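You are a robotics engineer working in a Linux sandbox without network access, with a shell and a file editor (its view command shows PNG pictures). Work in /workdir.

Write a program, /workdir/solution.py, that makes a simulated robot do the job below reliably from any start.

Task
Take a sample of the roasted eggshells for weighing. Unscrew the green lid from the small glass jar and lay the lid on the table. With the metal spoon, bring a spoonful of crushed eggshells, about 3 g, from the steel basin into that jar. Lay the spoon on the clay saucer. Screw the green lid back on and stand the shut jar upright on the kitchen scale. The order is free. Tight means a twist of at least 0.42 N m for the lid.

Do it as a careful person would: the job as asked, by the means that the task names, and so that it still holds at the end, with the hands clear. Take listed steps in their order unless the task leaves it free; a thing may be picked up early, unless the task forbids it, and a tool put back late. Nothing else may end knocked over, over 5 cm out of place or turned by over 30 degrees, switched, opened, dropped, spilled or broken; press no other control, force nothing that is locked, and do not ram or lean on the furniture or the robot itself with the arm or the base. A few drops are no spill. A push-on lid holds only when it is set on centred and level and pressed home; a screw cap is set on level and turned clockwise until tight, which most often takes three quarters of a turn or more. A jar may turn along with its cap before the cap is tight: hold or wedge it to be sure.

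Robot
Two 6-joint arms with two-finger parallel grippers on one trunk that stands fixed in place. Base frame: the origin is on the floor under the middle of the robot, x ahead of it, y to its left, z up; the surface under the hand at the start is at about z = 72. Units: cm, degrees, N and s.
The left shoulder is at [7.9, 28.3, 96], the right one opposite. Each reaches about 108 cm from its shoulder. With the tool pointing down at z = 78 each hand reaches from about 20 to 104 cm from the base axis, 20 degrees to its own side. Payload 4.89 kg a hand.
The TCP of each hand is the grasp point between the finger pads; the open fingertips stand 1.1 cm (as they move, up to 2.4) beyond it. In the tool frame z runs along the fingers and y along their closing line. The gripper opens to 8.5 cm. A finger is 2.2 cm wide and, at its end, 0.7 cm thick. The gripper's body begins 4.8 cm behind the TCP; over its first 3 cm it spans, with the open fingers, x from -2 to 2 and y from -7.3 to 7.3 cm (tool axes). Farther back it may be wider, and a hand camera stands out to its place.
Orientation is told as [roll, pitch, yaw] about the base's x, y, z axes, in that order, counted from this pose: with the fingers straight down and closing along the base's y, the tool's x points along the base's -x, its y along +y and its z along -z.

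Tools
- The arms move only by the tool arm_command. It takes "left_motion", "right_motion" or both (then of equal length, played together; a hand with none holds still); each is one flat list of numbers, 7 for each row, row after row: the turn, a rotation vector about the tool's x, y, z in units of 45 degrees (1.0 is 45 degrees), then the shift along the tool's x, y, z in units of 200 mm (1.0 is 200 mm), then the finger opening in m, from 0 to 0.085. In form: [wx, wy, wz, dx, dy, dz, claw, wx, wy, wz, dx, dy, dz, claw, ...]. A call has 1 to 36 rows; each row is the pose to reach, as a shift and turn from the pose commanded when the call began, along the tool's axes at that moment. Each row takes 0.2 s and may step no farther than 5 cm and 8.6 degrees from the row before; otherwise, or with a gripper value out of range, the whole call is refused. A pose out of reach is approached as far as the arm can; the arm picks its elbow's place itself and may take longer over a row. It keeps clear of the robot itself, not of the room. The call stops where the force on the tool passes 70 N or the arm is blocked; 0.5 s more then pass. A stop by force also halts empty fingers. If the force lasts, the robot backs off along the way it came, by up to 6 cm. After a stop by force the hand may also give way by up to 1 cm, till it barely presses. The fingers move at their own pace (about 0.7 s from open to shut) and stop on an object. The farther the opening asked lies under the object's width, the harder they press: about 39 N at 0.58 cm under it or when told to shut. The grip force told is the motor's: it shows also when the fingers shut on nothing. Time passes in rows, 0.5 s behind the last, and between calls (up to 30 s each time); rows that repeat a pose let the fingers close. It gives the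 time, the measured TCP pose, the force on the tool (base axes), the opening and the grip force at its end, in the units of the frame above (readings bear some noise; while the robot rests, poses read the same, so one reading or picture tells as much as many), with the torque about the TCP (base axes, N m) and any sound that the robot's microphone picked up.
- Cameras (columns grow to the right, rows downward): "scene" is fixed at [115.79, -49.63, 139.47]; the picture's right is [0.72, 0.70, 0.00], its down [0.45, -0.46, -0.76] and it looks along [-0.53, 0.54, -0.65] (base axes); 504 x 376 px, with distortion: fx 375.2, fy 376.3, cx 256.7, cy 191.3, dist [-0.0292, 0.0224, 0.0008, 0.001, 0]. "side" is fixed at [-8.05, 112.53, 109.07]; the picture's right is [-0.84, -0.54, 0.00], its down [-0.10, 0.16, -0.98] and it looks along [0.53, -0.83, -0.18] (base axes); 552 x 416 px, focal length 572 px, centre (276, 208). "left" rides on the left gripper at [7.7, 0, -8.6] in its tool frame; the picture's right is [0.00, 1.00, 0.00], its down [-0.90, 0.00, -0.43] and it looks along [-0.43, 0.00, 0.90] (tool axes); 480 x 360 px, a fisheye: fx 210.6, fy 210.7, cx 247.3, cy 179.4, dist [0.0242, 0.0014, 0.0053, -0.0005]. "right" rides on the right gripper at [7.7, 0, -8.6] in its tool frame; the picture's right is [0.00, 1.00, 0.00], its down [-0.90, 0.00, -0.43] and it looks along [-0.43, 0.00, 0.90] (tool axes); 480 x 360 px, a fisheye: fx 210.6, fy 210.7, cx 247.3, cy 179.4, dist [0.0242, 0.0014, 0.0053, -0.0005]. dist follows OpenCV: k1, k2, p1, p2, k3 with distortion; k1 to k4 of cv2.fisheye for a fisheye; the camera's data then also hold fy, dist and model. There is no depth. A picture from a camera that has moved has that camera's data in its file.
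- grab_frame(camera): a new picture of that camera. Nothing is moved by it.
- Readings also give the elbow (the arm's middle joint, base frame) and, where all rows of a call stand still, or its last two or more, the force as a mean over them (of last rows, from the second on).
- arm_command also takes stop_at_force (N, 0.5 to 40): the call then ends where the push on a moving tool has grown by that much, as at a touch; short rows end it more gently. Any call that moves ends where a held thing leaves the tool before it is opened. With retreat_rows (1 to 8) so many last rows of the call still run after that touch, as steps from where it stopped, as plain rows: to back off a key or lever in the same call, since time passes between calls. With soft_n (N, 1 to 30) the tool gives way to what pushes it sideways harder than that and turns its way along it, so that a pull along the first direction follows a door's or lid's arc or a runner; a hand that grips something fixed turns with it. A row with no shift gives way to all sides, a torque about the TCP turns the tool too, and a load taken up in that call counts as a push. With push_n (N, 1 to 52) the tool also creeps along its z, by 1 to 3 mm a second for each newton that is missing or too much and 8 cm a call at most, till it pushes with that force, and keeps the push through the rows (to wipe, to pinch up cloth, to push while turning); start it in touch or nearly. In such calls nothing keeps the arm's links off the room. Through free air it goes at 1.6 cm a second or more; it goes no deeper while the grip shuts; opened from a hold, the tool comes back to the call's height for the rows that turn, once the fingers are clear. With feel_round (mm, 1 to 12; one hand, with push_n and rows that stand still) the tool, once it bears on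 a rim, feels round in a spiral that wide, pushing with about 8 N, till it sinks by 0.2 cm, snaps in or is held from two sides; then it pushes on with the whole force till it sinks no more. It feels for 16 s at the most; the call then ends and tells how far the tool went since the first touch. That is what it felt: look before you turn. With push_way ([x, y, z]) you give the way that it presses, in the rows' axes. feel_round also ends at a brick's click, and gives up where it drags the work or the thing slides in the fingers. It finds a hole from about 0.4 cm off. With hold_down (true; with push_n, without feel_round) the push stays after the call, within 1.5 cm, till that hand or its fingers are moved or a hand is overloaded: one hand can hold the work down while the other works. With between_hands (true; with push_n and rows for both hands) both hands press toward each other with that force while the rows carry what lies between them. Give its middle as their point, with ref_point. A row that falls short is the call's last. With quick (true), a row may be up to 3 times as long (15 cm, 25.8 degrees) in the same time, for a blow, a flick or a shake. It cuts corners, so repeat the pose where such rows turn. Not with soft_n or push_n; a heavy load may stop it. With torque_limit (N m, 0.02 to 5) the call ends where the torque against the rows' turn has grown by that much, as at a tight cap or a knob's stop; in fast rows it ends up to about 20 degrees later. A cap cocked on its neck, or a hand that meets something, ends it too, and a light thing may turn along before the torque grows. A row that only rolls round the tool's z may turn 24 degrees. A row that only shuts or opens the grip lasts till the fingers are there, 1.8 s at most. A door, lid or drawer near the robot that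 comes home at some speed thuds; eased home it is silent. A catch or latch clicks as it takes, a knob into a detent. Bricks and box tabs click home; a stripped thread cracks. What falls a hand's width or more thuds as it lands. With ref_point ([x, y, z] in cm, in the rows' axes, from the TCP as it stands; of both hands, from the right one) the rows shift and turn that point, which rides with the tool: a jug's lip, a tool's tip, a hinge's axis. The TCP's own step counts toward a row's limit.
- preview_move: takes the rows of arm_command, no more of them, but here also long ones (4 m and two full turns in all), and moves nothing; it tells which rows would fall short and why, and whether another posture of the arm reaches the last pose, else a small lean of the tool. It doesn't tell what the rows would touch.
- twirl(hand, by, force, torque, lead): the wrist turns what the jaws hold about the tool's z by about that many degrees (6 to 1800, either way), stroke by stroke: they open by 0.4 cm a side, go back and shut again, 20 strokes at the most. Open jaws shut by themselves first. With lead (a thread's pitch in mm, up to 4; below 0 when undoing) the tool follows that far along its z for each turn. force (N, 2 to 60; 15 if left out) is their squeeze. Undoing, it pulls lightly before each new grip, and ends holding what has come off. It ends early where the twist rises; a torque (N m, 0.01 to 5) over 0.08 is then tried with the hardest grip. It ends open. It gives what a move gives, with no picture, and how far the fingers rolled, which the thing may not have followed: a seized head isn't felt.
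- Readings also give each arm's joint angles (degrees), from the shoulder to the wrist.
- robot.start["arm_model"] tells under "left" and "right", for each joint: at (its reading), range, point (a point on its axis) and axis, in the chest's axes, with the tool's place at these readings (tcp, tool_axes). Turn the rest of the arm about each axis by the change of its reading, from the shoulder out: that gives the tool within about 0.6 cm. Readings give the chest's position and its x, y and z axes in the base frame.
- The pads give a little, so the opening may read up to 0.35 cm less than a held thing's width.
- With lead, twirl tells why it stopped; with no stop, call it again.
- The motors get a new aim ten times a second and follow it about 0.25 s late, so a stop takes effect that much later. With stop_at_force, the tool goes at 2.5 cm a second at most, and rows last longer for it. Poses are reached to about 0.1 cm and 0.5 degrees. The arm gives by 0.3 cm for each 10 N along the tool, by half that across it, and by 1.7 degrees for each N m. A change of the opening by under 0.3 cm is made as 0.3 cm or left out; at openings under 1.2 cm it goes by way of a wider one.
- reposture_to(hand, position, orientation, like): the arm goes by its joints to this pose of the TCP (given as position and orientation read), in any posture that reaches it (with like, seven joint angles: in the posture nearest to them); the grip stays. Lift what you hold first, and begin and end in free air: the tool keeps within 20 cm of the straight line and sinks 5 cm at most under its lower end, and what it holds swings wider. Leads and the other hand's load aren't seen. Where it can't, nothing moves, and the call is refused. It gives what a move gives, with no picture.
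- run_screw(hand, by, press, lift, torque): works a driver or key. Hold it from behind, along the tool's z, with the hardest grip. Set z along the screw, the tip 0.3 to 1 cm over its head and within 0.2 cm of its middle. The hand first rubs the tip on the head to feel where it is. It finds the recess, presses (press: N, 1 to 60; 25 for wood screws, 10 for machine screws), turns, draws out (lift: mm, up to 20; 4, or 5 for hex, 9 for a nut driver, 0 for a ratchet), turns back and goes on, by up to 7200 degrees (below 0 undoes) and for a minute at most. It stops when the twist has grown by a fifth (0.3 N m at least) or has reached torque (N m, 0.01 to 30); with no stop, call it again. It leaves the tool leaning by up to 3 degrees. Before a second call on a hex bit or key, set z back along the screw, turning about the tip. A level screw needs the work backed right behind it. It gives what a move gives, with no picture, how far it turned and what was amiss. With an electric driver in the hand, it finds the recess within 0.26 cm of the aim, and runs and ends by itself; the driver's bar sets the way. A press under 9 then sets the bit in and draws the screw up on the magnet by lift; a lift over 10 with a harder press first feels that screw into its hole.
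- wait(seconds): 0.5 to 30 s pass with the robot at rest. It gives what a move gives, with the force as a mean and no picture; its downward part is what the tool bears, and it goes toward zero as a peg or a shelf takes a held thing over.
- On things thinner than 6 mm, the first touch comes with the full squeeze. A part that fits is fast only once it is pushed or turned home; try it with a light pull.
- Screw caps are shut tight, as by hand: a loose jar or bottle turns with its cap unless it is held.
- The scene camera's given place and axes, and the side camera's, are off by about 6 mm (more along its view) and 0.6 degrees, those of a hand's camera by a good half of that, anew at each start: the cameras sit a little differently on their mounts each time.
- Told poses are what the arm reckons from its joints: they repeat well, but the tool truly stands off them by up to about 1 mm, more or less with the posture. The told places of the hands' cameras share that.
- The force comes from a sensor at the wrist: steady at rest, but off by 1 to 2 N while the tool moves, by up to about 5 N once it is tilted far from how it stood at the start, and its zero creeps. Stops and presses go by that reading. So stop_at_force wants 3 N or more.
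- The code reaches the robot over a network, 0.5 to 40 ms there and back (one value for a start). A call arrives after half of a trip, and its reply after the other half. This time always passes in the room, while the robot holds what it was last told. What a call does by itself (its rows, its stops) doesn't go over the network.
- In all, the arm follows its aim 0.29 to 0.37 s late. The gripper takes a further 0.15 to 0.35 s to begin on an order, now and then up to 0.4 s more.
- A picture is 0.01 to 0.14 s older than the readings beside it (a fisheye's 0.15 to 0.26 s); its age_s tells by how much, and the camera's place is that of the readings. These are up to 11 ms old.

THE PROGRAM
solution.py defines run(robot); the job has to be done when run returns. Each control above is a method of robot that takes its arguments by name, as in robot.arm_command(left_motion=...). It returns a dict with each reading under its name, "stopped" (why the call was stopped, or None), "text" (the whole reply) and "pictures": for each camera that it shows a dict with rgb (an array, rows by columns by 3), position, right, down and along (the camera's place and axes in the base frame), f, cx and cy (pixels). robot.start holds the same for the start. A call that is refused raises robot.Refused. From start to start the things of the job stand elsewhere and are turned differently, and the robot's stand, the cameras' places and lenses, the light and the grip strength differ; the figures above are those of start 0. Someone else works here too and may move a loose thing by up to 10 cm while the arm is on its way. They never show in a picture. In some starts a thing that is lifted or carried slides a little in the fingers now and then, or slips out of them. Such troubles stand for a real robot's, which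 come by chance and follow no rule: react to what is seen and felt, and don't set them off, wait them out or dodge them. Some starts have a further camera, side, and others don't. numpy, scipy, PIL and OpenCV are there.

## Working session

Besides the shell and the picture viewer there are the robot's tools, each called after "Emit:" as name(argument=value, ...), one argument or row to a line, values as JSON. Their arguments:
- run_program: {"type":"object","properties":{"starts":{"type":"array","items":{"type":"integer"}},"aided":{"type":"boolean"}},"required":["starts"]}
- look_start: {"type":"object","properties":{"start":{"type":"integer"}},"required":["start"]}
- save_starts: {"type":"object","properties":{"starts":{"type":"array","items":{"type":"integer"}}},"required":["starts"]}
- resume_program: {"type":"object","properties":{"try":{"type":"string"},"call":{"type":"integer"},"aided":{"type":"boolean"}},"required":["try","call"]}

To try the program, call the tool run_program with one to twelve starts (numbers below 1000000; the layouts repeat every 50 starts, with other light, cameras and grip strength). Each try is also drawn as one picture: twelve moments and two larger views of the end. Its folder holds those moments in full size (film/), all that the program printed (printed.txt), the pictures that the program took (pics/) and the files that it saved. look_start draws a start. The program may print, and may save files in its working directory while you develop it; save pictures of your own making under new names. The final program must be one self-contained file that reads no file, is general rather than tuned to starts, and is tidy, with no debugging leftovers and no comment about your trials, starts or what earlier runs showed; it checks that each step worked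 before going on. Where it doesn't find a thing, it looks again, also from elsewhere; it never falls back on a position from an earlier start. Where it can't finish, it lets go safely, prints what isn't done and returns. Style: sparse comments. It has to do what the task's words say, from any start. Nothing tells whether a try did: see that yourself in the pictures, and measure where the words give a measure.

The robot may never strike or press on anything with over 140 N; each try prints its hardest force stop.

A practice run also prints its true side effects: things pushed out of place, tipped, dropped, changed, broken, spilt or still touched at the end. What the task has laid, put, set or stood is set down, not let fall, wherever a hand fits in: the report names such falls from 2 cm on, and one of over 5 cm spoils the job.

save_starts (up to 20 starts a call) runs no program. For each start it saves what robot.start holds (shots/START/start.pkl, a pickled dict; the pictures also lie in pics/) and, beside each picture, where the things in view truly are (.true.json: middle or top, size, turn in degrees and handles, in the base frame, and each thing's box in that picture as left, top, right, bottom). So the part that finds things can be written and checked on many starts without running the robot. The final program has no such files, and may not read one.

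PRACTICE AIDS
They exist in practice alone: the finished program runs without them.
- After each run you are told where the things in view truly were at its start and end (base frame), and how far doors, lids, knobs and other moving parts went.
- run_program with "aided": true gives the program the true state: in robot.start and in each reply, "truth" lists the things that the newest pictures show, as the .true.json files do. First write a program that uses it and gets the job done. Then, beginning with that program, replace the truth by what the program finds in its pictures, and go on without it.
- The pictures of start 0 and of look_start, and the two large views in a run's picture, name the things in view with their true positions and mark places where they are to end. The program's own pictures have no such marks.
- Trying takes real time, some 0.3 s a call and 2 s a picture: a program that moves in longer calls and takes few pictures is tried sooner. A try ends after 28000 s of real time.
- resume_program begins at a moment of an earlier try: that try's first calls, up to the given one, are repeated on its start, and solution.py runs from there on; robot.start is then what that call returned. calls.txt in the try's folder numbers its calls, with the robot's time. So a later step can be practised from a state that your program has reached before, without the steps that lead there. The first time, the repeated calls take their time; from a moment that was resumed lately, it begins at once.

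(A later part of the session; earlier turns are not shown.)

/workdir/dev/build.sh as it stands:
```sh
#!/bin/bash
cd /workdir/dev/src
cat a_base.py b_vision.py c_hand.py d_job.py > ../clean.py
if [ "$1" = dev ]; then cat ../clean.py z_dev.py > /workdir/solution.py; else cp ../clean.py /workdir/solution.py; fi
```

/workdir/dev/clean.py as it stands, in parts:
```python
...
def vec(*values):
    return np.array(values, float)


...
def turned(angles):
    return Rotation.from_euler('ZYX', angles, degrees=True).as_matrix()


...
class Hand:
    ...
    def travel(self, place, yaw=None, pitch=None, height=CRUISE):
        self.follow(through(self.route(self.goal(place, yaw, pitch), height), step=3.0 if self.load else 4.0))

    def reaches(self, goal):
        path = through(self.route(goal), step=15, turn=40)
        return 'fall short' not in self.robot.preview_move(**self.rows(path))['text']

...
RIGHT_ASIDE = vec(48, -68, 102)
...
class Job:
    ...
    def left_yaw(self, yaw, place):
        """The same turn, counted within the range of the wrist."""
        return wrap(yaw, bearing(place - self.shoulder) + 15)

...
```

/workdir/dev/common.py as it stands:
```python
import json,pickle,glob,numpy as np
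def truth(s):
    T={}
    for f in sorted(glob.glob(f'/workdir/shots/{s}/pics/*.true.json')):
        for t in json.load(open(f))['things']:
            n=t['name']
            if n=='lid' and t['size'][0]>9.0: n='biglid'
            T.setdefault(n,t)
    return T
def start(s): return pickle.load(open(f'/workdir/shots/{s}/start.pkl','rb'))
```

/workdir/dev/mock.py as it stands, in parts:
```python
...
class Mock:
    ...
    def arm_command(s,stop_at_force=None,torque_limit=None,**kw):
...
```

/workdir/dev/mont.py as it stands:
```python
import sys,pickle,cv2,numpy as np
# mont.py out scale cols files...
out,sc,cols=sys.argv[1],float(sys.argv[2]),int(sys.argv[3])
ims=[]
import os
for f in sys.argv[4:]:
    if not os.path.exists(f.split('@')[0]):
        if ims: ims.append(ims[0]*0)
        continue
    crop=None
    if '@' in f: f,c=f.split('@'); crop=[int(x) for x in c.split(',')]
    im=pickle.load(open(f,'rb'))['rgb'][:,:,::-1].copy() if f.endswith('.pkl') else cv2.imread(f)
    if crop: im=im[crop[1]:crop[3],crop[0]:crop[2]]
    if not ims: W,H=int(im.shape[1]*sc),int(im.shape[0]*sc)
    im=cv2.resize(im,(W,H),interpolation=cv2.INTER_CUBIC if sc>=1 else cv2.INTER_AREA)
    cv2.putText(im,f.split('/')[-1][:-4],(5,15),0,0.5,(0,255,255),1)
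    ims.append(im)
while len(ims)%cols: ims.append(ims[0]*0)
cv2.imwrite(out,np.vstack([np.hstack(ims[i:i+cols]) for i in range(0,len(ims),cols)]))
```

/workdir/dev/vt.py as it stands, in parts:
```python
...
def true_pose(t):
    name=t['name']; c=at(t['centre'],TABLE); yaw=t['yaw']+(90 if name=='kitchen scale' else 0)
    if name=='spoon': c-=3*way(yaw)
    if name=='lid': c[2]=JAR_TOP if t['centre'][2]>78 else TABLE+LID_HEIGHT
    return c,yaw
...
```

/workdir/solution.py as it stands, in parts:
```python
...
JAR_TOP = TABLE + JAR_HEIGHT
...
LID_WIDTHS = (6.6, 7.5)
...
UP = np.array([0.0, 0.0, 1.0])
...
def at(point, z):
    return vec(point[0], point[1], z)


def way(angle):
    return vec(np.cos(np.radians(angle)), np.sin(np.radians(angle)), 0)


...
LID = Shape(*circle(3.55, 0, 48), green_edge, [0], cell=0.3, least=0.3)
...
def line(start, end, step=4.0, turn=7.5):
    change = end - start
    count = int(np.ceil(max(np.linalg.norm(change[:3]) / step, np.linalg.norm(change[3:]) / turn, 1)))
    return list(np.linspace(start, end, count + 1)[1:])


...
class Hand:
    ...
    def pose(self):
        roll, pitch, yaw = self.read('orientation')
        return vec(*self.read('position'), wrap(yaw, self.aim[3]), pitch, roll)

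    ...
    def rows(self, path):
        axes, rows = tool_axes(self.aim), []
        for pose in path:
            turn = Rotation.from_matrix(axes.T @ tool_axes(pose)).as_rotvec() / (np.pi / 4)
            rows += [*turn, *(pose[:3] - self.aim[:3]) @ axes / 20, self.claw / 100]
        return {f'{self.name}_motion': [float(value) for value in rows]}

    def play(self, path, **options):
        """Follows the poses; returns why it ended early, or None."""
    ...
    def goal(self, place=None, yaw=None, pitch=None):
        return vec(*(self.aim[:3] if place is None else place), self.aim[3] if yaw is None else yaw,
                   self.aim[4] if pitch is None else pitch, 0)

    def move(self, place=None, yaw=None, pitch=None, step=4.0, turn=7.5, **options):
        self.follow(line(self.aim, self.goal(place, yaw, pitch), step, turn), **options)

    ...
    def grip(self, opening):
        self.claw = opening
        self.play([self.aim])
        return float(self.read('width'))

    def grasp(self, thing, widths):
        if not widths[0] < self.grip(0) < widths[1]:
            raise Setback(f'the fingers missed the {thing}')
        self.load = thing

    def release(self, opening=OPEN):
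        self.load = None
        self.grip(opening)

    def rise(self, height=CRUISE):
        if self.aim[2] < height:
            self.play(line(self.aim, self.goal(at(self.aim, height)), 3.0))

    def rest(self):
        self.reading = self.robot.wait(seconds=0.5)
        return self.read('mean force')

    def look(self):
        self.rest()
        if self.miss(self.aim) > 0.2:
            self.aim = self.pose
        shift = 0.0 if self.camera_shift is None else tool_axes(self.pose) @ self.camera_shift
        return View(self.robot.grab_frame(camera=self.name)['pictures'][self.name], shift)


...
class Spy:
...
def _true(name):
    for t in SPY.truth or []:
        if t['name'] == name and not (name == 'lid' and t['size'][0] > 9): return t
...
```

View /workdir/dev/m.png

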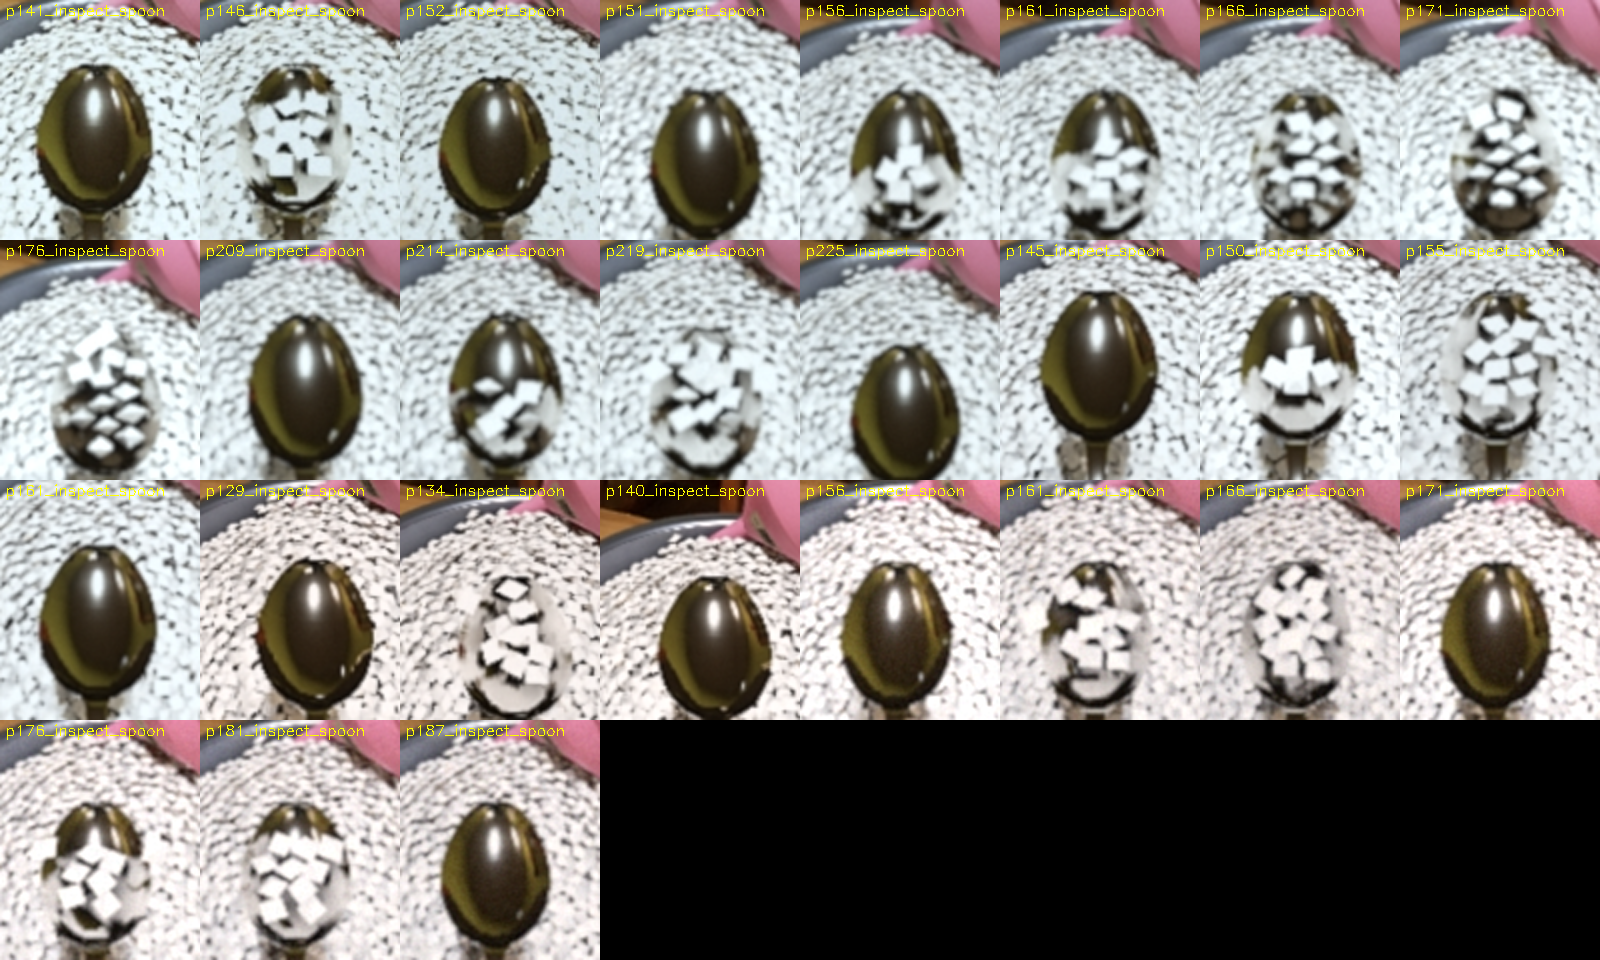

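View /workdir/dev/m2.png

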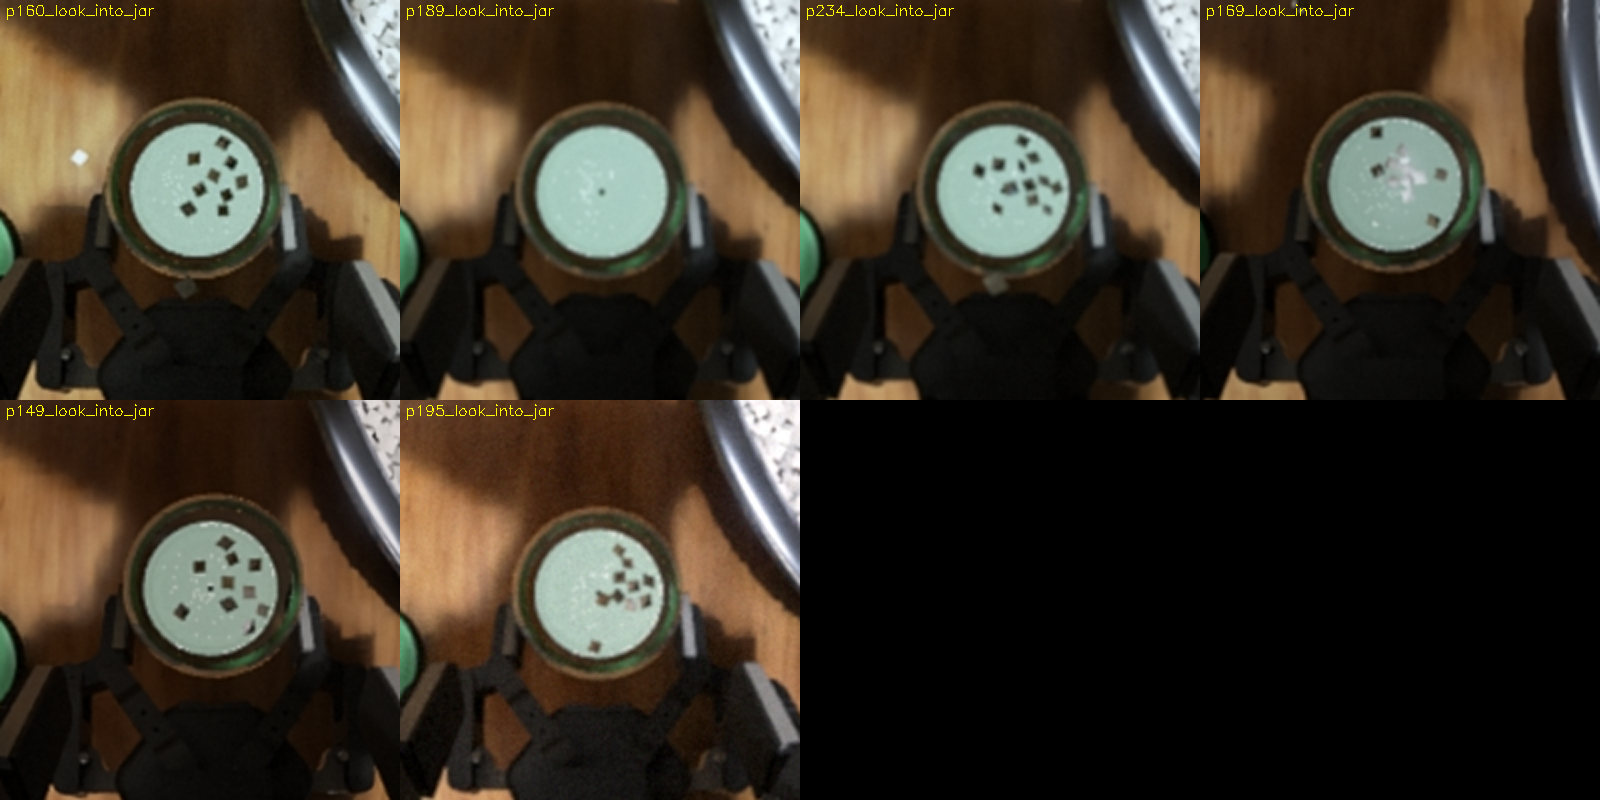

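```bash
cd /workdir/runs; python3 ../dev/mont.py ../dev/m2.png 1.5 2 011_start2/p375_end.pkl 011_start11/p277_end.pkl; cd ../dev; ./lg 011_start11 200 215 | cut -c1-330; ./lg 011_start2 268 345 | cut -c1-200;  ./lg 011_start2 149 180 | cut -c1-200; grep -h PREVIEW ../runs/011_start34/printed.txt | head -3
```

```text
 FIND lid [58.37 11.53 83.1 ] yaw 0.0 score 0.49 z 83.31 TRUE [58.3 11.7 82.4] yaw -48.0 tilt 0 ERR [ 0.07 -0.17]
202 let_go_of_jar t 278.1 r [58.23 10.46 77.49] [0.6 -59.9 88.9] F [-0.3 2.2 3.1] Tz -0.01 w 8.52 0.0
203 let_go_of_jar t 280.0 r [58.16 7.01 77.48] [0.6 -59.9 88.9] F [0.2 2.2 2.9] Tz 0.05 w 8.52 0.1
204 let_go_of_jar t 281.9 r [58.39 6.8 92.47] [7.7 -58.8 81.7] F [9.8 -3.9 -35.3] Tz -0.27 w 8.52 0.1
205 weigh_jar t 284.5 l [49.8 39.44 97.96] [0.2 0.1 -89.1] F [-0.2 -0.2 0.7] Tz 0.0 w 8.52 0.0
206 hover_over_lid t 288.4 r [58.4 11.77 89.13] [0.7 -3.8 1.2] F [-0.7 -1.2 0.1] Tz 0.03 w 8.52 0.0
Trying to stand the jar on the scale: the right arm stopped: it fell short.
208 free_hands t 290.3 l [49.8 39.44 97.94] [0.0 0.1 -89.1] F [-0.3 0.0 0.5] Tz 0.01 w 8.52 0.2
210 free_hands t 292.2 r [58.4 11.77 89.15] [0.7 -3.8 1.2] F [-0.5 -1.3 -0.1] Tz 0.03 w 8.52 0.1
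211 weigh_jar t 293.1 l [49.8 39.44 97.95] [0.0 0.1 -89.1] F [-0.1 -0.2 0.6] Tz 0.0 w 8.52 0.1
212 hover_over_lid t 294.0 r [58.43 11.78 87.68] [0.1 -0.1 -0.2] F [-0.3 -0.6 -0.4] Tz 0.01 w 8.52 0.2
 FIND lid [58.03 11.67 83.1 ] yaw 0.0 score 0.53 z 82.18 TRUE [58.3 11.7 82.4] yaw -48.0 tilt 0 ERR [-0.27 -0.03]
215 calibrate t 296.4 r [58.41 11.8 87.6] [0.2 -0.1 45.1] F [-0.3 -1.3 1.0] Tz 0.0 w 8.52 0.0
 FIND lid [58.17 17.06 83.1 ] yaw 0.0 score 0.48 z 83.25 TRUE [58.2 17. 82.4] yaw 4.0 tilt 0 ERR [-0.03 0.06]
270 let_go_of_jar t 398.1 r [58.27 16.07 77.32] [-0.4 -59.8 89.7] F [-0.6 3.9 1.6] Tz -0.15 w 8.52 0.1
271 let_go_of_jar t 400.0 r [58.22 12.54 77.31] [-0.4 -59.9 89.7] F [-0.5 4.7 1.2] Tz -0.15 w 8.52 0.0
272 let_go_of_jar t 401.8 r [58.42 12.4 92.21] [7.0 -59.0 82.2] F [12.9 -0.7 -36.6] Tz -0.48 w 8.52 0.1
273 weigh_jar t 404.5 l [49.57 44.87 98.01] [0.2 0.0 -89.2] F [-0.1 -0.7 0.0] Tz 0.02 w 8.52 0.1
274 hover_over_lid t 408.4 r [58.13 17.19 89.28] [0.4 -4.0 1.1] F [0.4 -0.9 0.3] Tz 0.04 w 8.52 0.0
Trying to stand the jar on the scale: the right arm stopped: it fell short.
276 free_hands t 410.2 l [49.58 44.87 98.01] [0.2 0.1 -89.2] F [-0.3 -0.6 0.0] Tz 0.0 w 8.52 0.1
278 free_hands t 412.1 r [58.14 17.19 89.29] [0.4 -4.1 1.2] F [0.1 -1.0 0.3] Tz 0.04 w 8.52 0.1
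279 weigh_jar t 413.0 l [49.58 44.87 98.02] [0.2 0.1 -89.2] F [-0.5 -0.8 0.0] Tz 0.0 w 8.52 0.0
280 hover_over_lid t 413.8 r [58.14 17.22 87.58] [0.0 0.0 0.1] F [-0.1 -0.3 0.4] Tz 0.01 w 8.52 0.1
 FIND lid [58.57 17.28 83.1 ] yaw 0.0 score 0.54 z 82.54 TRUE [58.2 17. 82.4] yaw 4.0 tilt 0 ERR [0.37 0.28]
283 calibrate t 416.2 r [58.12 17.25 87.59] [0.1 -0.1 45.2] F [-0.2 -0.7 -0.3] Tz 0.01 w 8.52 0.1
 FIND lid [58.34 17.28 83.1 ] yaw 0.0 score 0.57 z 82.55 TRUE [58.2 17. 82.4] yaw 4.0 tilt 0 ERR [0.14 0.28]
286 calibrate t 419.0 r [58.12 17.26 87.6] [0.1 0.2 -45.1] F [0.2 -0.5 1.0] Tz 0.02 w 8.52 0.0
 FIND lid [58.65 17.03 83.1 ] yaw 0.0 score 0.55 z 82.43 TRUE [58.2 17. 82.4] yaw 4.0 tilt 0 ERR [0.45 0.03]
289 calibrate t 421.4 r [58.11 17.26 87.6] [0.1 0.1 0.1] F [-0.1 -0.4 0.2] Tz 0.01 w 8.52 0.1
 FIND lid [58.57 17.28 83.1 ] yaw 0.0 score 0.55 z 82.49 TRUE [58.2 17. 82.4] yaw 4.0 tilt 0 ERR [0.37 0.28]
292 hover_over_lid t 423.4 r [58.56 17.28 87.58] [0.1 0.2 0.0] F [-0.2 -1.1 0.1] Tz -0.01 w 8.52 0.0
 FIND lid [58.38 17.01 83.1 ] yaw 0.0 score 0.56 z 83.05 TRUE [58.2 17. 82.4] yaw 4.0 tilt 0 ERR [0.18 0.01]
295 carry_jar t 425.4 r [58.41 17.01 86.11] [0.1 0.2 -0.1] F [-0.3 -1.0 0.4] Tz 0.0 w 8.52 0.1
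296 carry_jar t 427.3 r [58.34 16.97 83.21] [0.1 0.2 0.0] F [-0.2 -0.4 0.1] Tz 0.01 w 8.52 0.1
297 carry_jar t 429.4 r [58.38 17.02 83.24] [0.0 0.2 -0.1] F [0.4 -0.2 0.4] Tz 0.02 w 7.08 37.3
298 carry_jar t 431.4 r [58.52 9.48 86.82] [0.2 0.2 0.0] F [0.0 0.3 0.3] Tz 0.0 w 0.0 25.2 !! ['stopped in row 6 (right hand): the held thing left the tool; the commanded pose is now the measured one'
Trying to stand the jar on the scale: the right arm stopped: stopped in row 6 (right hand): the held thing left the tool; the commanded pose is now the measured one.
300 free_hands t 433.3 l [49.58 44.86 98.01] [0.2 0.1 -89.2] F [-0.5 -0.5 0.2] Tz -0.01 w 8.52 0.0
302 free_hands t 435.6 r [58.5 9.51 86.82] [0.2 0.2 0.0] F [0.0 0.2 0.4] Tz 0.0 w 1.48 0.1
303 free_hands t 436.4 r [58.53 9.49 88.09] [0.2 0.2 0.0] F [-0.4 0.0 -0.2] Tz -0.01 w 1.48 0.0
304 free_hands t 438.3 r [58.53 9.49 88.09] [0.2 0.2 0.0] F [-0.4 0.1 -0.4] Tz -0.01 w 8.52 0.1
305 weigh_jar t 439.1 l [49.58 44.86 98.02] [0.2 0.1 -89.2] F [-0.5 -0.5 0.0] Tz -0.01 w 8.52 0.0
306 hover_over_lid t 440.0 r [58.52 9.5 87.59] [0.2 0.3 0.0] F [0.0 -0.6 0.3] Tz 0.01 w 8.52 0.1
 FIND lid [58.32 15.25 83.1 ] yaw 0.0 score 0.52 z 83.38 TRUE [58.2 15.2 82.4] yaw 3.0 tilt 0 ERR [0.12 0.05]
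309 hover_over_lid t 442.6 r [58.27 15.25 87.63] [0.1 0.3 0.0] F [0.1 -0.6 0.6] Tz 0.01 w 8.52 0.1
 FIND lid [58.3 15.12 83.1 ] yaw 0.0 score 0.54 z 83.02 TRUE [58.2 15.2 82.4] yaw 3.0 tilt 0 ERR [ 0.1 -0.08]
312 carry_jar t 444.6 r [58.35 15.1 86.15] [0.2 0.3 0.0] F [0.4 -0.3 0.4] Tz 0.03 w 8.52 0.1
313 carry_jar t 446.4 r [58.31 15.03 83.26] [0.2 0.2 0.0] F [-0.2 -0.2 0.0] Tz 0.02 w 8.52 0.1
314 carry_jar t 448.6 r [58.26 15.08 83.28] [0.2 0.1 0.0] F [-1.5 0.3 2.5] Tz 0.01 w 7.04 37.6
315 carry_jar t 450.2 r [58.42 8.2 86.96] [0.2 0.2 0.0] F [-0.1 -0.1 -0.2] Tz 0.0 w 5.48 2.4 !! ['stopped in row 6 (right hand): the held thing left the tool; the commanded pose is now the measured on
Trying to stand the jar on the scale: the right arm stopped: stopped in row 6 (right hand): the held thing left the tool; the commanded pose is now the measured one.
317 free_hands t 452.1 l [49.58 44.85 98.02] [0.2 0.1 -89.2] F [0.0 -0.1 -0.1] Tz -0.02 w 8.52 0.1
319 free_hands t 454.3 r [58.39 8.16 86.93] [0.1 0.2 0.0] F [-0.4 0.2 0.1] Tz 0.0 w 1.48 0.0
320 free_hands t 455.2 r [58.36 8.15 88.07] [0.1 0.2 0.0] F [0.0 -0.1 -0.7] Tz -0.01 w 1.48 0.1
321 free_hands t 457.1 r [58.36 8.15 88.08] [0.1 0.2 0.0] F [0.2 -0.2 -0.5] Tz 0.0 w 8.52 0.0
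322 weigh_jar t 457.9 l [49.58 44.84 98.02] [0.2 0.1 -89.2] F [-0.3 0.1 -0.1] Tz -0.02 w 8.52 0.0
323 hover_over_lid t 458.8 r [58.41 8.17 87.58] [0.1 0.2 0.0] F [0.3 -0.8 0.1] Tz 0.0 w 8.52 0.1
 FIND lid [58.28 14.05 83.1 ] yaw 0.0 score 0.51 z 83.39 TRUE [58.1 14. 82.4] yaw 3.0 tilt 0 ERR [0.18 0.05]
326 hover_over_lid t 461.4 r [58.31 14.01 87.59] [0.1 0.2 0.0] F [0.1 -0.3 0.6] Tz 0.01 w 8.52 0.1
 FIND lid [58.21 13.94 83.1 ] yaw 0.0 score 0.56 z 82.96 TRUE [58.1 14. 82.4] yaw 3.0 tilt 0 ERR [ 0.11 -0.06]
329 carry_jar t 463.4 r [58.22 13.91 86.11] [0.1 0.2 0.0] F [-0.1 -0.5 0.5] Tz 0.0 w 8.52 0.1
330 carry_jar t 465.3 r [58.23 13.91 83.17] [0.1 0.2 0.0] F [0.1 -0.3 0.6] Tz 0.01 w 8.52 0.1
331 carry_jar t 467.2 r [58.22 13.92 83.2] [-0.1 0.0 0.0] F [0.2 -0.7 0.7] Tz 0.0 w 7.04 37.7
332 carry_jar t 474.2 r [73.61 -26.25 86.11] [-0.1 0.0 0.0] F [-0.1 -0.6 -2.0] Tz 0.01 w 7.04 37.1
333 carry_jar t 476.2 r [73.63 -26.27 85.0] [-0.1 0.0 0.0] F [0.4 -1.0 -2.3] Tz 0.03 w 7.04 37.5 !! [TOUCH]
334 carry_jar t 477.5 r [73.63 -26.26 85.0] [-0.1 0.0 0.0] F [0.3 -0.6 -0.2] Tz 0.04 w 8.52 0.1
335 hover_over_lid t 478.5 r [73.57 -26.31 89.4] [-0.1 0.0 0.0] F [-0.2 -0.3 0.1] Tz 0.01 w 8.52 0.1
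 FIND lid [ 73.63 -26.29 84.9 ] yaw 0.0 score 0.52 z 84.96 TRUE [ 73.6 -26.2 84.2] yaw 3.0 tilt 0 ERR [ 0.03 -0.09]
338 put_spoon_away t 483.8 r [47.94 -68.03 101.99] [-0.1 0.0 0.0] F [0.3 -0.5 0.3] Tz 0.01 w 8.52 0.1
340 take_spoon t 485.8 l [49.7 37.84 88.06] [0.1 30.4 -104.1] F [-1.9 0.3 -2.2] Tz -0.06 w 8.52 0.0
 FIND spoon [50.07 38.18 72. ] yaw 74.2 score 0.54 z 72.00 TRUE [50.02 37.8 72.9 ] yaw 75.0 tilt 0 ERR [0.05 0.38]
344 take_spoon t 488.8 l [50.12 38.17 78.52] [0.3 30.0 -105.5] F [-2.3 -0.3 -1.7] Tz -0.09 w 8.52 0.1
149 sweep t 199.7 l [62.39 21.88 92.34] [0.0 41.9 -150.1] F [-2.6 1.0 -2.2] Tz -0.15 w 0.88 37.8
 HELD [62.39 22.26 89.57 27.95 -9.6 0. ] change [-0.51 0.07 -0. -1.95 2.3 0. ] score 0.42 mid [64.87 23.58 90.96] ([64.7 23.2 90.7] 30.0 10)
 GRAMS spoon 0.00 skim 1.15
152 sweep t 203.1 l [64.22 20.51 94.13] [0.1 -2.8 -150.1] F [-0.8 -0.6 -0.4] Tz 0.01 w 0.88 37.6
153 sweep t 207.5 l [63.3 22.02 89.55] [0.0 57.2 -149.8] F [-3.2 1.6 -3.0] Tz -0.27 w 0.88 38.1
154 sweep t 208.6 l [62.83 21.81 92.27] [0.2 44.4 -150.0] F [-2.6 1.3 -2.8] Tz -0.2 w 0.88 38.0
 HELD [ 62.93 22.23 89.52 27.99 -12.06 0. ] change [-0.02 -0. -0. -2.11 0.04 0. ] score 0.37 mid [65.35 23.52 91.02] ([65.3 23.2 90.8] 30.0 12)
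 GRAMS spoon 1.76 skim 1.15
157 sweep t 211.9 l [63.74 26.36 94.43] [0.1 -2.7 -150.1] F [-0.1 -0.3 -0.8] Tz 0.01 w 0.88 38.0
158 sweep t 216.6 l [63.36 22.01 89.56] [0.0 57.3 -149.8] F [-3.3 1.8 -3.0] Tz -0.31 w 0.88 38.5
159 sweep t 217.8 l [62.81 21.79 92.3] [0.1 44.4 -150.0] F [-3.1 1.7 -3.1] Tz -0.25 w 0.88 37.6
 HELD [ 62.92 22.18 89.54 27.97 -12.34 0. ] change [ 0.02 -0.03 -0. -2.03 -0.28 0. ] score 0.36 mid [65.34 23.47 91.06] ([65.3 23.2 90.8] 30.0 12)
 GRAMS spoon 1.87 skim 1.26
162 sweep t 221.2 l [63.34 23.39 94.23] [0.2 -3.0 -150.1] F [-0.5 -0.5 -0.9] Tz 0.0 w 0.88 37.8
163 sweep t 225.7 l [63.28 22.09 89.58] [0.0 56.9 -150.1] F [-3.3 1.1 -2.4] Tz -0.22 w 0.88 37.8
164 sweep t 226.7 l [62.84 21.78 92.32] [0.0 44.1 -150.0] F [-3.3 0.7 -3.2] Tz -0.18 w 0.88 37.5
 HELD [ 62.92 22.24 89.54 27.92 -12.12 0. ] change [-0.01 0.05 -0. -1.98 -0.08 0. ] score 0.32 mid [65.34 23.53 91.05] ([65.3 23.2 90.8] 30.0 12)
 GRAMS spoon 1.83 skim 1.37
167 sweep t 230.1 l [64.23 20.52 94.15] [0.0 -2.9 -150.1] F [-0.6 -0.1 -0.9] Tz 0.0 w 0.88 38.0
168 sweep t 234.6 l [63.33 21.98 89.62] [0.1 56.8 -149.8] F [-3.3 1.4 -3.1] Tz -0.27 w 0.88 38.1
169 sweep t 235.8 l [62.88 21.76 92.37] [-0.1 44.0 -150.2] F [-2.6 1.3 -2.3] Tz -0.19 w 0.88 37.9
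 HELD [ 62.95 22.17 89.6 28.05 -11.16 0. ] change [ 0.03 -0.02 0.01 -1.75 0.86 0. ] score 0.31 mid [65.4 23.48 91.06] ([65.3 23.2 90.8] 30.0 12)
 GRAMS spoon 1.67 skim 1.47
172 sweep t 239.1 l [63.66 26.39 94.54] [0.3 -2.1 -150.1] F [-0.1 -0.4 -0.8] Tz -0.01 w 0.88 37.9
173 sweep t 244.0 l [63.3 21.99 89.62] [0.0 57.6 -150.3] F [-3.1 1.9 -3.1] Tz -0.32 w 0.88 38.3
174 sweep t 245.2 l [62.74 21.75 92.37] [0.0 44.8 -150.1] F [-3.0 1.4 -3.2] Tz -0.25 w 0.88 37.6
 HELD [63.24 22.26 89.61 28.15 2.06 0. ] change [ 0.36 0.06 0. -1.75 14.02 0. ] score 0.28 mid [65.91 23.69 90.4 ] ([65.2 23.2 90.9] 30.0 12)
Trying to spoon the sample into the jar: the spoon has turned in the fingers.
178 sweep t 248.6 l [61.89 21.32 94.8] [0.2 46.9 -150.0] F [-2.8 1.8 -3.0] Tz -0.28 w 0.88 37.5
179 sweep t 252.2 l [72.42 27.47 100.05] [0.2 -45.1 -150.0] F [2.9 -1.7 -0.3] Tz -0.32 w 0.88 38.2
180 sweep t 254.7 l [64.04 22.65 101.26] [0.2 16.8 -150.0] F [-1.4 1.0 -0.9] Tz -0.02 w 0.88 38.1
110 take_spoon>spoon_stance PREVIEW left hand would fall short: row 3, 4 (row 3: the arm would meet the robot's body; short by 1.6 cm and 5.0 degrees; another posture of the ar
111 take_spoon>spoon_stance PREVIEW left hand would fall short: row 4 (row 4: the arm would meet the robot's body; short by 7.6 cm and 0.0 degrees; no clear posture reaches the
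112 take_spoon>spoon_stance PREVIEW left hand would fall short: row 5 (row 5: the arm would meet the robot's body; short by 7.6 cm and 0.0 degrees; no clear posture reaches the
```

View /workdir/dev/m2.png

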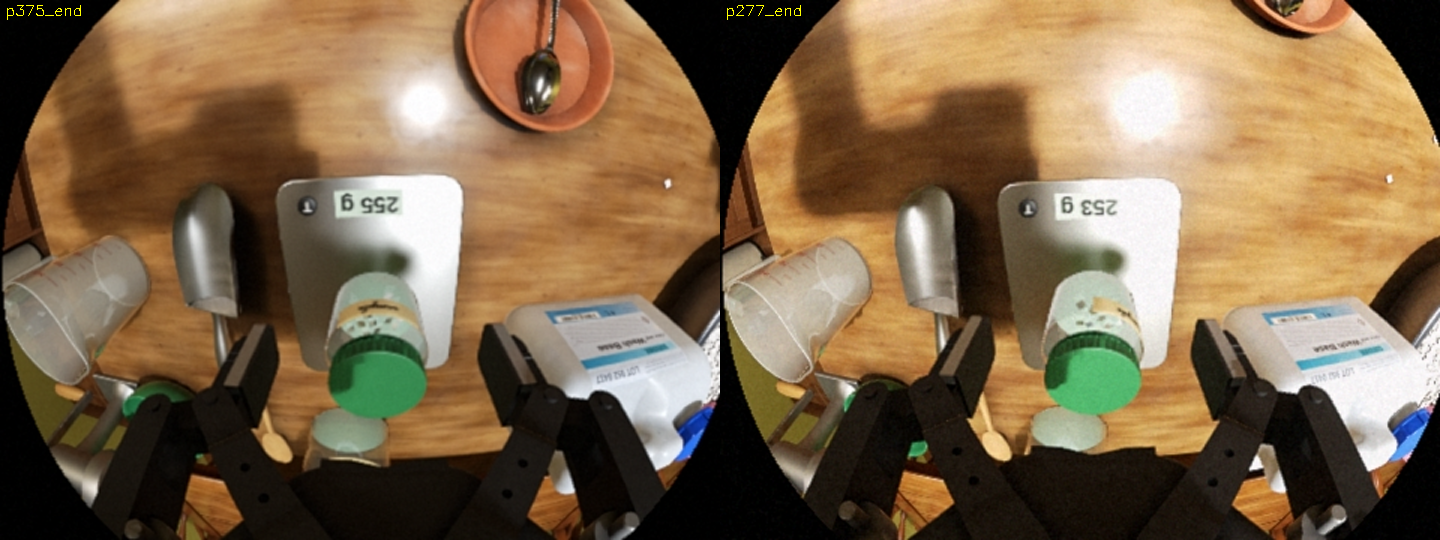

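```bash
cd /workdir/dev; python3 - <<'EOF'
from vt import *
for s in range(40):
    T=truth(s); c,y=true_pose(T['spoon']); B=vec(*T['steel basin']['centre'])
    print(s,'B',B[:2],'grip',c[:2],y,'| jar',T['sample jar']['centre'][:2],'saucer',T['plant saucer']['centre'][:2], '<<<' if c[0]<35 else '')
EOF
cat > x_probe.py <<'EOF'

def run(robot):
    job = Job(robot); L = job.left
    job.right.travel(RIGHT_ASIDE, 0, 0); L.travel(vec(48, 30, 90), 0, 0)
    def tilt(yaw, a):
        return Rotation.from_matrix(turned([0, a, 0]) @ turned([yaw, 0, 0])).as_euler('ZYX', degrees=True)
    for x in (26, 29, 32):
        for y in (12, 22, 32, 42, 50):
            o = []
            for head in range(-180, 180, 45):
                p = vec(x, y, 74); s = ''
                for turn, pitch, a in ((180, 30, 0), (180, 0, 0), (0, 0, 0), (180, 0, 15), (0, 0, 15), (180, 0, 28), (0, 0, 28)):
                    e = tilt(head + turn, a); e[1] += pitch; e[0] = job.left_yaw(e[0], p)
                    s += 'Y' if L.reaches(vec(*p, *e)) else '.'
                o.append(s)
            print(x, y, *o)
    print(robot.start['arm_model']['left']['point'])
EOF
./build.sh; cat clean.py x_probe.py > ../solution.py
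```

```text
0 B [80. 30.] grip [49.19 30.19] -86.0 | jar [60.9, 4.6] saucer [46.5, -21.2] 
1 B [75. 25.] grip [30.3   8.36] -3.0 | jar [53.8, -6.6] saucer [34.1, -15.8] <<<
2 B [80. 30.] grip [50.61 23.84] -58.0 | jar [58.0, 5.0] saucer [48.2, -11.6] 
3 B [80. 30.] grip [44.68 41.68] 45.0 | jar [45.2, -4.1] saucer [38.5, -22.4] 
4 B [80. 30.] grip [37.13 27.74] 67.0 | jar [48.3, 8.2] saucer [46.1, -29.8] 
5 B [85. 30.] grip [52.82 53.4 ] -75.0 | jar [59.4, 13.4] saucer [51.4, -37.6] 
6 B [80. 30.] grip [47.47 45.52] 163.0 | jar [44.3, 11.5] saucer [39.2, -9.7] 
7 B [80. 30.] grip [34.13 14.96] -81.0 | jar [54.2, 19.9] saucer [47.5, -32.4] <<<
8 B [75. 35.] grip [40.93 20.52] 83.0 | jar [31.1, 6.3] saucer [36.1, -33.1] 
9 B [85. 25.] grip [45.58 31.23] -78.0 | jar [58.9, 19.7] saucer [51.2, -24.1] 
10 B [80. 30.] grip [46.67 21.62] -57.0 | jar [49.2, -1.2] saucer [45.9, -37.8] 
11 B [80. 25.] grip [40.06 29.03] 139.0 | jar [56.4, -8.0] saucer [37.5, -12.9] 
12 B [85. 30.] grip [38.43 47.04] 67.0 | jar [42.8, -3.6] saucer [42.9, -39.5] 
13 B [80. 30.] grip [42.8  19.44] 177.0 | jar [43.2, 5.6] saucer [44.6, -15.6] 
14 B [75. 25.] grip [32.2  6.9] -88.0 | jar [55.3, -1.5] saucer [33.4, -17.2] <<<
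15 B [80. 25.] grip [46.77  3.56] -131.0 | jar [51.6, 21.5] saucer [38.3, -21.6] 
16 B [85. 35.] grip [40.39 48.22] 84.0 | jar [52.0, 17.2] saucer [53.4, -10.7] 
17 B [80. 35.] grip [45.67 36.55] 149.0 | jar [59.6, -2.5] saucer [43.3, -41.0] 
18 B [80. 25.] grip [33.38  4.34] 55.0 | jar [55.3, 19.7] saucer [40.8, -41.2] <<<
19 B [80. 30.] grip [45.08 34.13] -164.0 | jar [36.3, 4.5] saucer [44.3, -27.7] 
20 B [85. 35.] grip [48.38 60.53] -78.0 | jar [50.5, 23.7] saucer [42.6, -20.1] 
21 B [80. 30.] grip [39.39 23.45] 137.0 | jar [65.5, 4.5] saucer [42.7, -1.4] 
22 B [80. 25.] grip [45.91 48.74] -58.0 | jar [52.5, -11.3] saucer [47.5, -37.6] 
23 B [85. 35.] grip [50.68 53.82] -158.0 | jar [57.8, 11.2] saucer [48.7, -14.5] 
24 B [75. 35.] grip [42.14 56.59] -85.0 | jar [41.7, 14.4] saucer [42.6, -9.6] 
25 B [80. 30.] grip [39.96 38.95] -142.0 | jar [37.0, -4.8] saucer [56.2, -6.4] 
26 B [85. 30.] grip [47.28 43.63] 13.0 | jar [59.4, 11.1] saucer [52.8, -11.8] 
27 B [75. 30.] grip [35.8 14.3] 88.0 | jar [41.4, -5.6] saucer [42.6, -33.6] 
28 B [75. 30.] grip [47.7 33.4] -92.0 | jar [42.5, 4.0] saucer [44.2, -33.9] 
29 B [80. 30.] grip [52.15 32.13] -162.0 | jar [63.9, 0.2] saucer [47.8, -21.5] 
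30 B [80. 25.] grip [37.6 22.8] -88.0 | jar [41.1, -2.2] saucer [37.6, -26.7] 
31 B [80. 30.] grip [37.02 41.03] 7.0 | jar [57.3, -4.7] saucer [37.4, -24.5] 
32 B [80. 35.] grip [41.63 49.82] -77.0 | jar [43.1, 9.9] saucer [45.6, -19.1] 
33 B [80. 30.] grip [44.06 42.37] -117.0 | jar [60.4, -2.1] saucer [40.4, -34.8] 
34 B [75. 35.] grip [28.18 29.45] -80.0 | jar [44.5, -1.5] saucer [33.4, -22.7] <<<
35 B [85. 30.] grip [49.27 33.62] 74.0 | jar [55.8, 13.6] saucer [49.7, -36.3] 
36 B [80. 25.] grip [34.08 17.5 ] -105.0 | jar [55.0, 0.8] saucer [38.2, -31.5] <<<
37 B [80. 30.] grip [53.68 51.23] -78.0 | jar [54.6, 0.8] saucer [45.1, -28.9] 
38 B [80. 30.] grip [37.57 24.19] 42.0 | jar [46.5, 11.1] saucer [36.4, -35.3] 
39 B [80. 35.] grip [38.98 41.97] -107.0 | jar [43.5, 3.1] saucer [42.0, -34.4] 
```

Emit:
run_program(
  starts=[34],
  aided=true,
)

```text
start 34: the program ran to its end; ended at 36 s after 842 calls; force stops 0; side effects: none; picture: runs/012_start34/film.png
truly, at the start (base frame, cm): sample jar middle [44.5, -1.5, 77.4], turned 141.0 degrees; spoon middle [28.7, 26.5, 72.9], turned -80.0 degrees; steel basin middle [75.0, 35.0, 77.3], turned -90.0 degrees; plant saucer middle [33.4, -22.7, 73.4], turned 152.0 degrees; kitchen scale pan top [68.3, -21.5, 73.8], turned -88.0 degrees; blue canister cap middle [75.8, 12.6, 90.7], turned -87.0 degrees; funnel middle [87.1, 38.6, 84.3], turned -115.0 degrees; lid middle [44.5, -1.5, 82.4], turned 141.0 degrees; kitchen scale tare button middle [58.1, -27.3, 73.9], slid to -0.0 (shut 0.0, open 0.2); kitchen scale middle [66.5, -21.5, 72.9], turned -88.0 degrees; plastic canister middle [76.2, 5.0, 81.9], turned -87.0 degrees; hand scoop middle [66.5, -38.5, 74.1], turned -4.0 degrees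; lid middle [91.5, -25.0, 88.4], turned -105.0 degrees; white bottle cap middle [78.1, 64.3, 109.9], turned -46.0 degrees; big vinegar bottle middle [78.1, 64.3, 91.3], turned -46.0 degrees; small batch jar middle [91.5, -25.0, 80.4], turned -105.0 degrees
truly, at the end (base frame, cm): sample jar middle [44.5, -1.5, 77.4], turned 141.0 degrees; spoon middle [28.7, 26.5, 72.9], turned -80.0 degrees; steel basin middle [75.0, 35.0, 77.3], turned -90.0 degrees; plant saucer middle [33.4, -22.7, 73.4], turned 152.0 degrees; kitchen scale pan top [68.3, -21.5, 73.8], turned -88.0 degrees; measuring jug middle [65.0, -55.0, 79.2], turned -110.0 degrees; lid middle [44.5, -1.5, 82.4], turned 141.0 degrees; blue canister cap middle [75.8, 12.6, 90.7], turned -87.0 degrees; plastic canister middle [76.2, 5.0, 81.9], turned -87.0 degrees; funnel middle [87.1, 38.6, 84.3], turned -115.0 degrees
truly, parts that move: kitchen scale tare button slides from 0 (shut) to 2 (open) mm: -0 at the start, -0 to -0 on the way, -0 at the end
26 12 YYYYYYY YYYYYYY .YYYYYY .YYYYYY YYYYYYY YYYYYYY YYYYYYY YYYYYYY
26 22 YYYYYYY YYYYYYY .YYYYYY .YYYYYY .YYYYYY YYYYYYY YYYYYYY YYYYYYY
26 32 Y..Y.Y. Y..YYYY ...YYYY ...YYYY ....Y.Y ...YYYY Y..YYYY Y..YYYY
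26 42 Y....YY Y....YY .....YY .....YY .....YY .....YY .....YY Y....YY
26 50 Y....YY Y....YY Y....YY .....YY .....YY .....YY .....YY Y....YY
29 12 YYYY.Y. YYYYYYY YYYYYYY .YYYYYY ..Y.Y.Y YYYYYYY YYYYYYY YYYYYYY
29 22 YYYY.Y. YYYYYYY .YYYYYY .YYYYYY ..Y.Y.Y YYYYYYY YYYYYYY YYYYYYY
29 32 Y..Y.Y. Y..YYYY ...YYYY ...YYYY ....Y.Y ...YYYY Y..YYYY Y..YYYY
29 42 Y..YYYY Y..YYYY ...YYYY ...YYYY ...YYYY ...YYYY ...YYYY Y..YYYY
29 50 Y..YYYY Y..YYYY Y..YYYY ...YYYY ...YYYY ...YYYY ...YYYY Y..YYYY
32 12 YYYYYYY YYYYYYY YYYYYYY YYYYYYY YYYYYYY YYYYYYY YYYYYYY YYYYYYY
32 22 YYYYYYY YYYYYYY .YYYYYY .YYYYYY .YYYYYY YYYYYYY YYYYYYY YYYYYYY
32 32 Y..Y.Y. Y..YYYY ...YYYY ...YYYY ....Y.Y ...YYYY Y..YYYY Y..YYYY
32 42 Y..YYYY Y..YYYY Y..YYYY ...YYYY ...YYYY ...YYYY Y..YYYY Y..YYYY
32 50 Y..Y.Y. Y..YYYY Y..YYYY ...YYYY ....Y.Y ...YYYY ...YYYY Y..YYYY
[[6.0, 42.0, 0.0], [5.87, 28.2, 0.0], [5.87, 28.2, 0.0], [20.57, 41.17, 39.92], [58.54, 40.82, 30.19], [58.42, 28.12, 30.19], [68.42, 28.03, 20.19]]
```

```bash
cd /workdir/dev; cat > x_lid.py <<'EOF'


def run(robot):
    global JOB, SPY
    robot.start.setdefault('arm_model', {'left': {'point': [[6, 42, 0]]}})
    SPY = Spy(robot); JOB = Job(SPY); L = JOB.left
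    jar = vec(58.49, 17.33, JAR_TOP)
    def T():
        L.look(); print('   TRUTH', [(t['name'], t['centre'], t['yaw'], t['tilt'], t['size']) for t in (_true('sample jar'), _true('lid')) if t])
    L.travel(jar + 4.5 * UP, -135, 0); T()
    for yaw in (-135, -45, -135, -45):
        L.move(yaw=yaw, turn=20); L.move(jar + 0.6 * UP, step=1, stop_at_force=5)
        f0 = L.rest(); L.grip(0)
        for i in range(3):
            f = L.rest() - f0; side = f @ way(yaw + 90)
            print('   CENTRE', yaw, 'aim', L.aim[:2], 'pose', L.pose[:2], 'f', f, 'side %.2f' % side)
            jar = jar + 0.05 * side * way(yaw + 90); L.move(jar + 0.6 * UP)
        L.release()
    L.move(jar + 4.5 * UP); T()
    lid = vec(42.42, 13.0, 73.5)
    L.travel(lid + 3 * UP, 45, 0); L.move(lid + 0.3 * UP, stop_at_force=5); L.grip(0); L.release(); a = L.pose
    L.move(yaw=-45, turn=20); L.grasp('lid', LID_WIDTHS); print('   LID', a, L.pose); T()
    L.travel(jar + 2.5 * UP, height=JAR_TOP + 3.5); T()
    print('JAR', jar)
    for d in (0, 0.08, -0.08, 0.16, -0.16, 0.24, -0.24):
        L.move(jar + 1.8 * UP + d * way(45))
        L.play(line(L.aim, L.goal(at(L.aim, 84.1)), 0.1), stop_at_force=3)
        print('   ACROSS', d, 'pose-jar', (L.pose[:3] - jar) @ turned([-45, 0, 0]), 'F', L.rest() - f0)
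        L.rise(JAR_TOP + 1.8)
    T()
    for d in (0.08, -0.08, 0.16, -0.16, 0.24, -0.24):
        L.move(jar + 1.8 * UP + d * way(-45))
        L.play(line(L.aim, L.goal(at(L.aim, 84.1)), 0.1), stop_at_force=3)
        print('   ALONG', d, 'pose-jar', (L.pose[:3] - jar) @ turned([-45, 0, 0]), 'F', L.rest() - f0)
        L.rise(JAR_TOP + 1.8); T()
    for ang in (45, -135, -45, 135):
        L.move(jar + 1.6 * UP + 0.3 * way(ang))
        L.reading = SPY.arm_command(**L.rows([L.aim] * 3), push_n=8, feel_round=6); L.aim = L.pose
        print('   FEEL', ang, 'pose-jar', (L.pose[:3] - jar) @ turned([-45, 0, 0]), 'F', L.rest() - f0); T()
        L.play(line(L.aim, L.goal(at(L.aim, JAR_TOP + 1.9)), 0.2), stop_at_force=5)
        if L.aim[2] < JAR_TOP + 1.7:
            L.move(yaw=-25); L.play(line(L.aim, L.goal(at(L.aim, JAR_TOP + 1.9)), 0.2), stop_at_force=5); L.move(yaw=-45)
        T()
EOF
./build.sh dev; cat x_lid.py >> ../solution.py; sed -n 145,151p ../runs/011_start3/calls.txt
```

```text
145 197.4 s arm_command
146 199.5 s arm_command
147 201.9 s arm_command
148 202.9 s wait
149 203.0 s grab_frame
150 207.4 s arm_command
151 208.4 s wait
```

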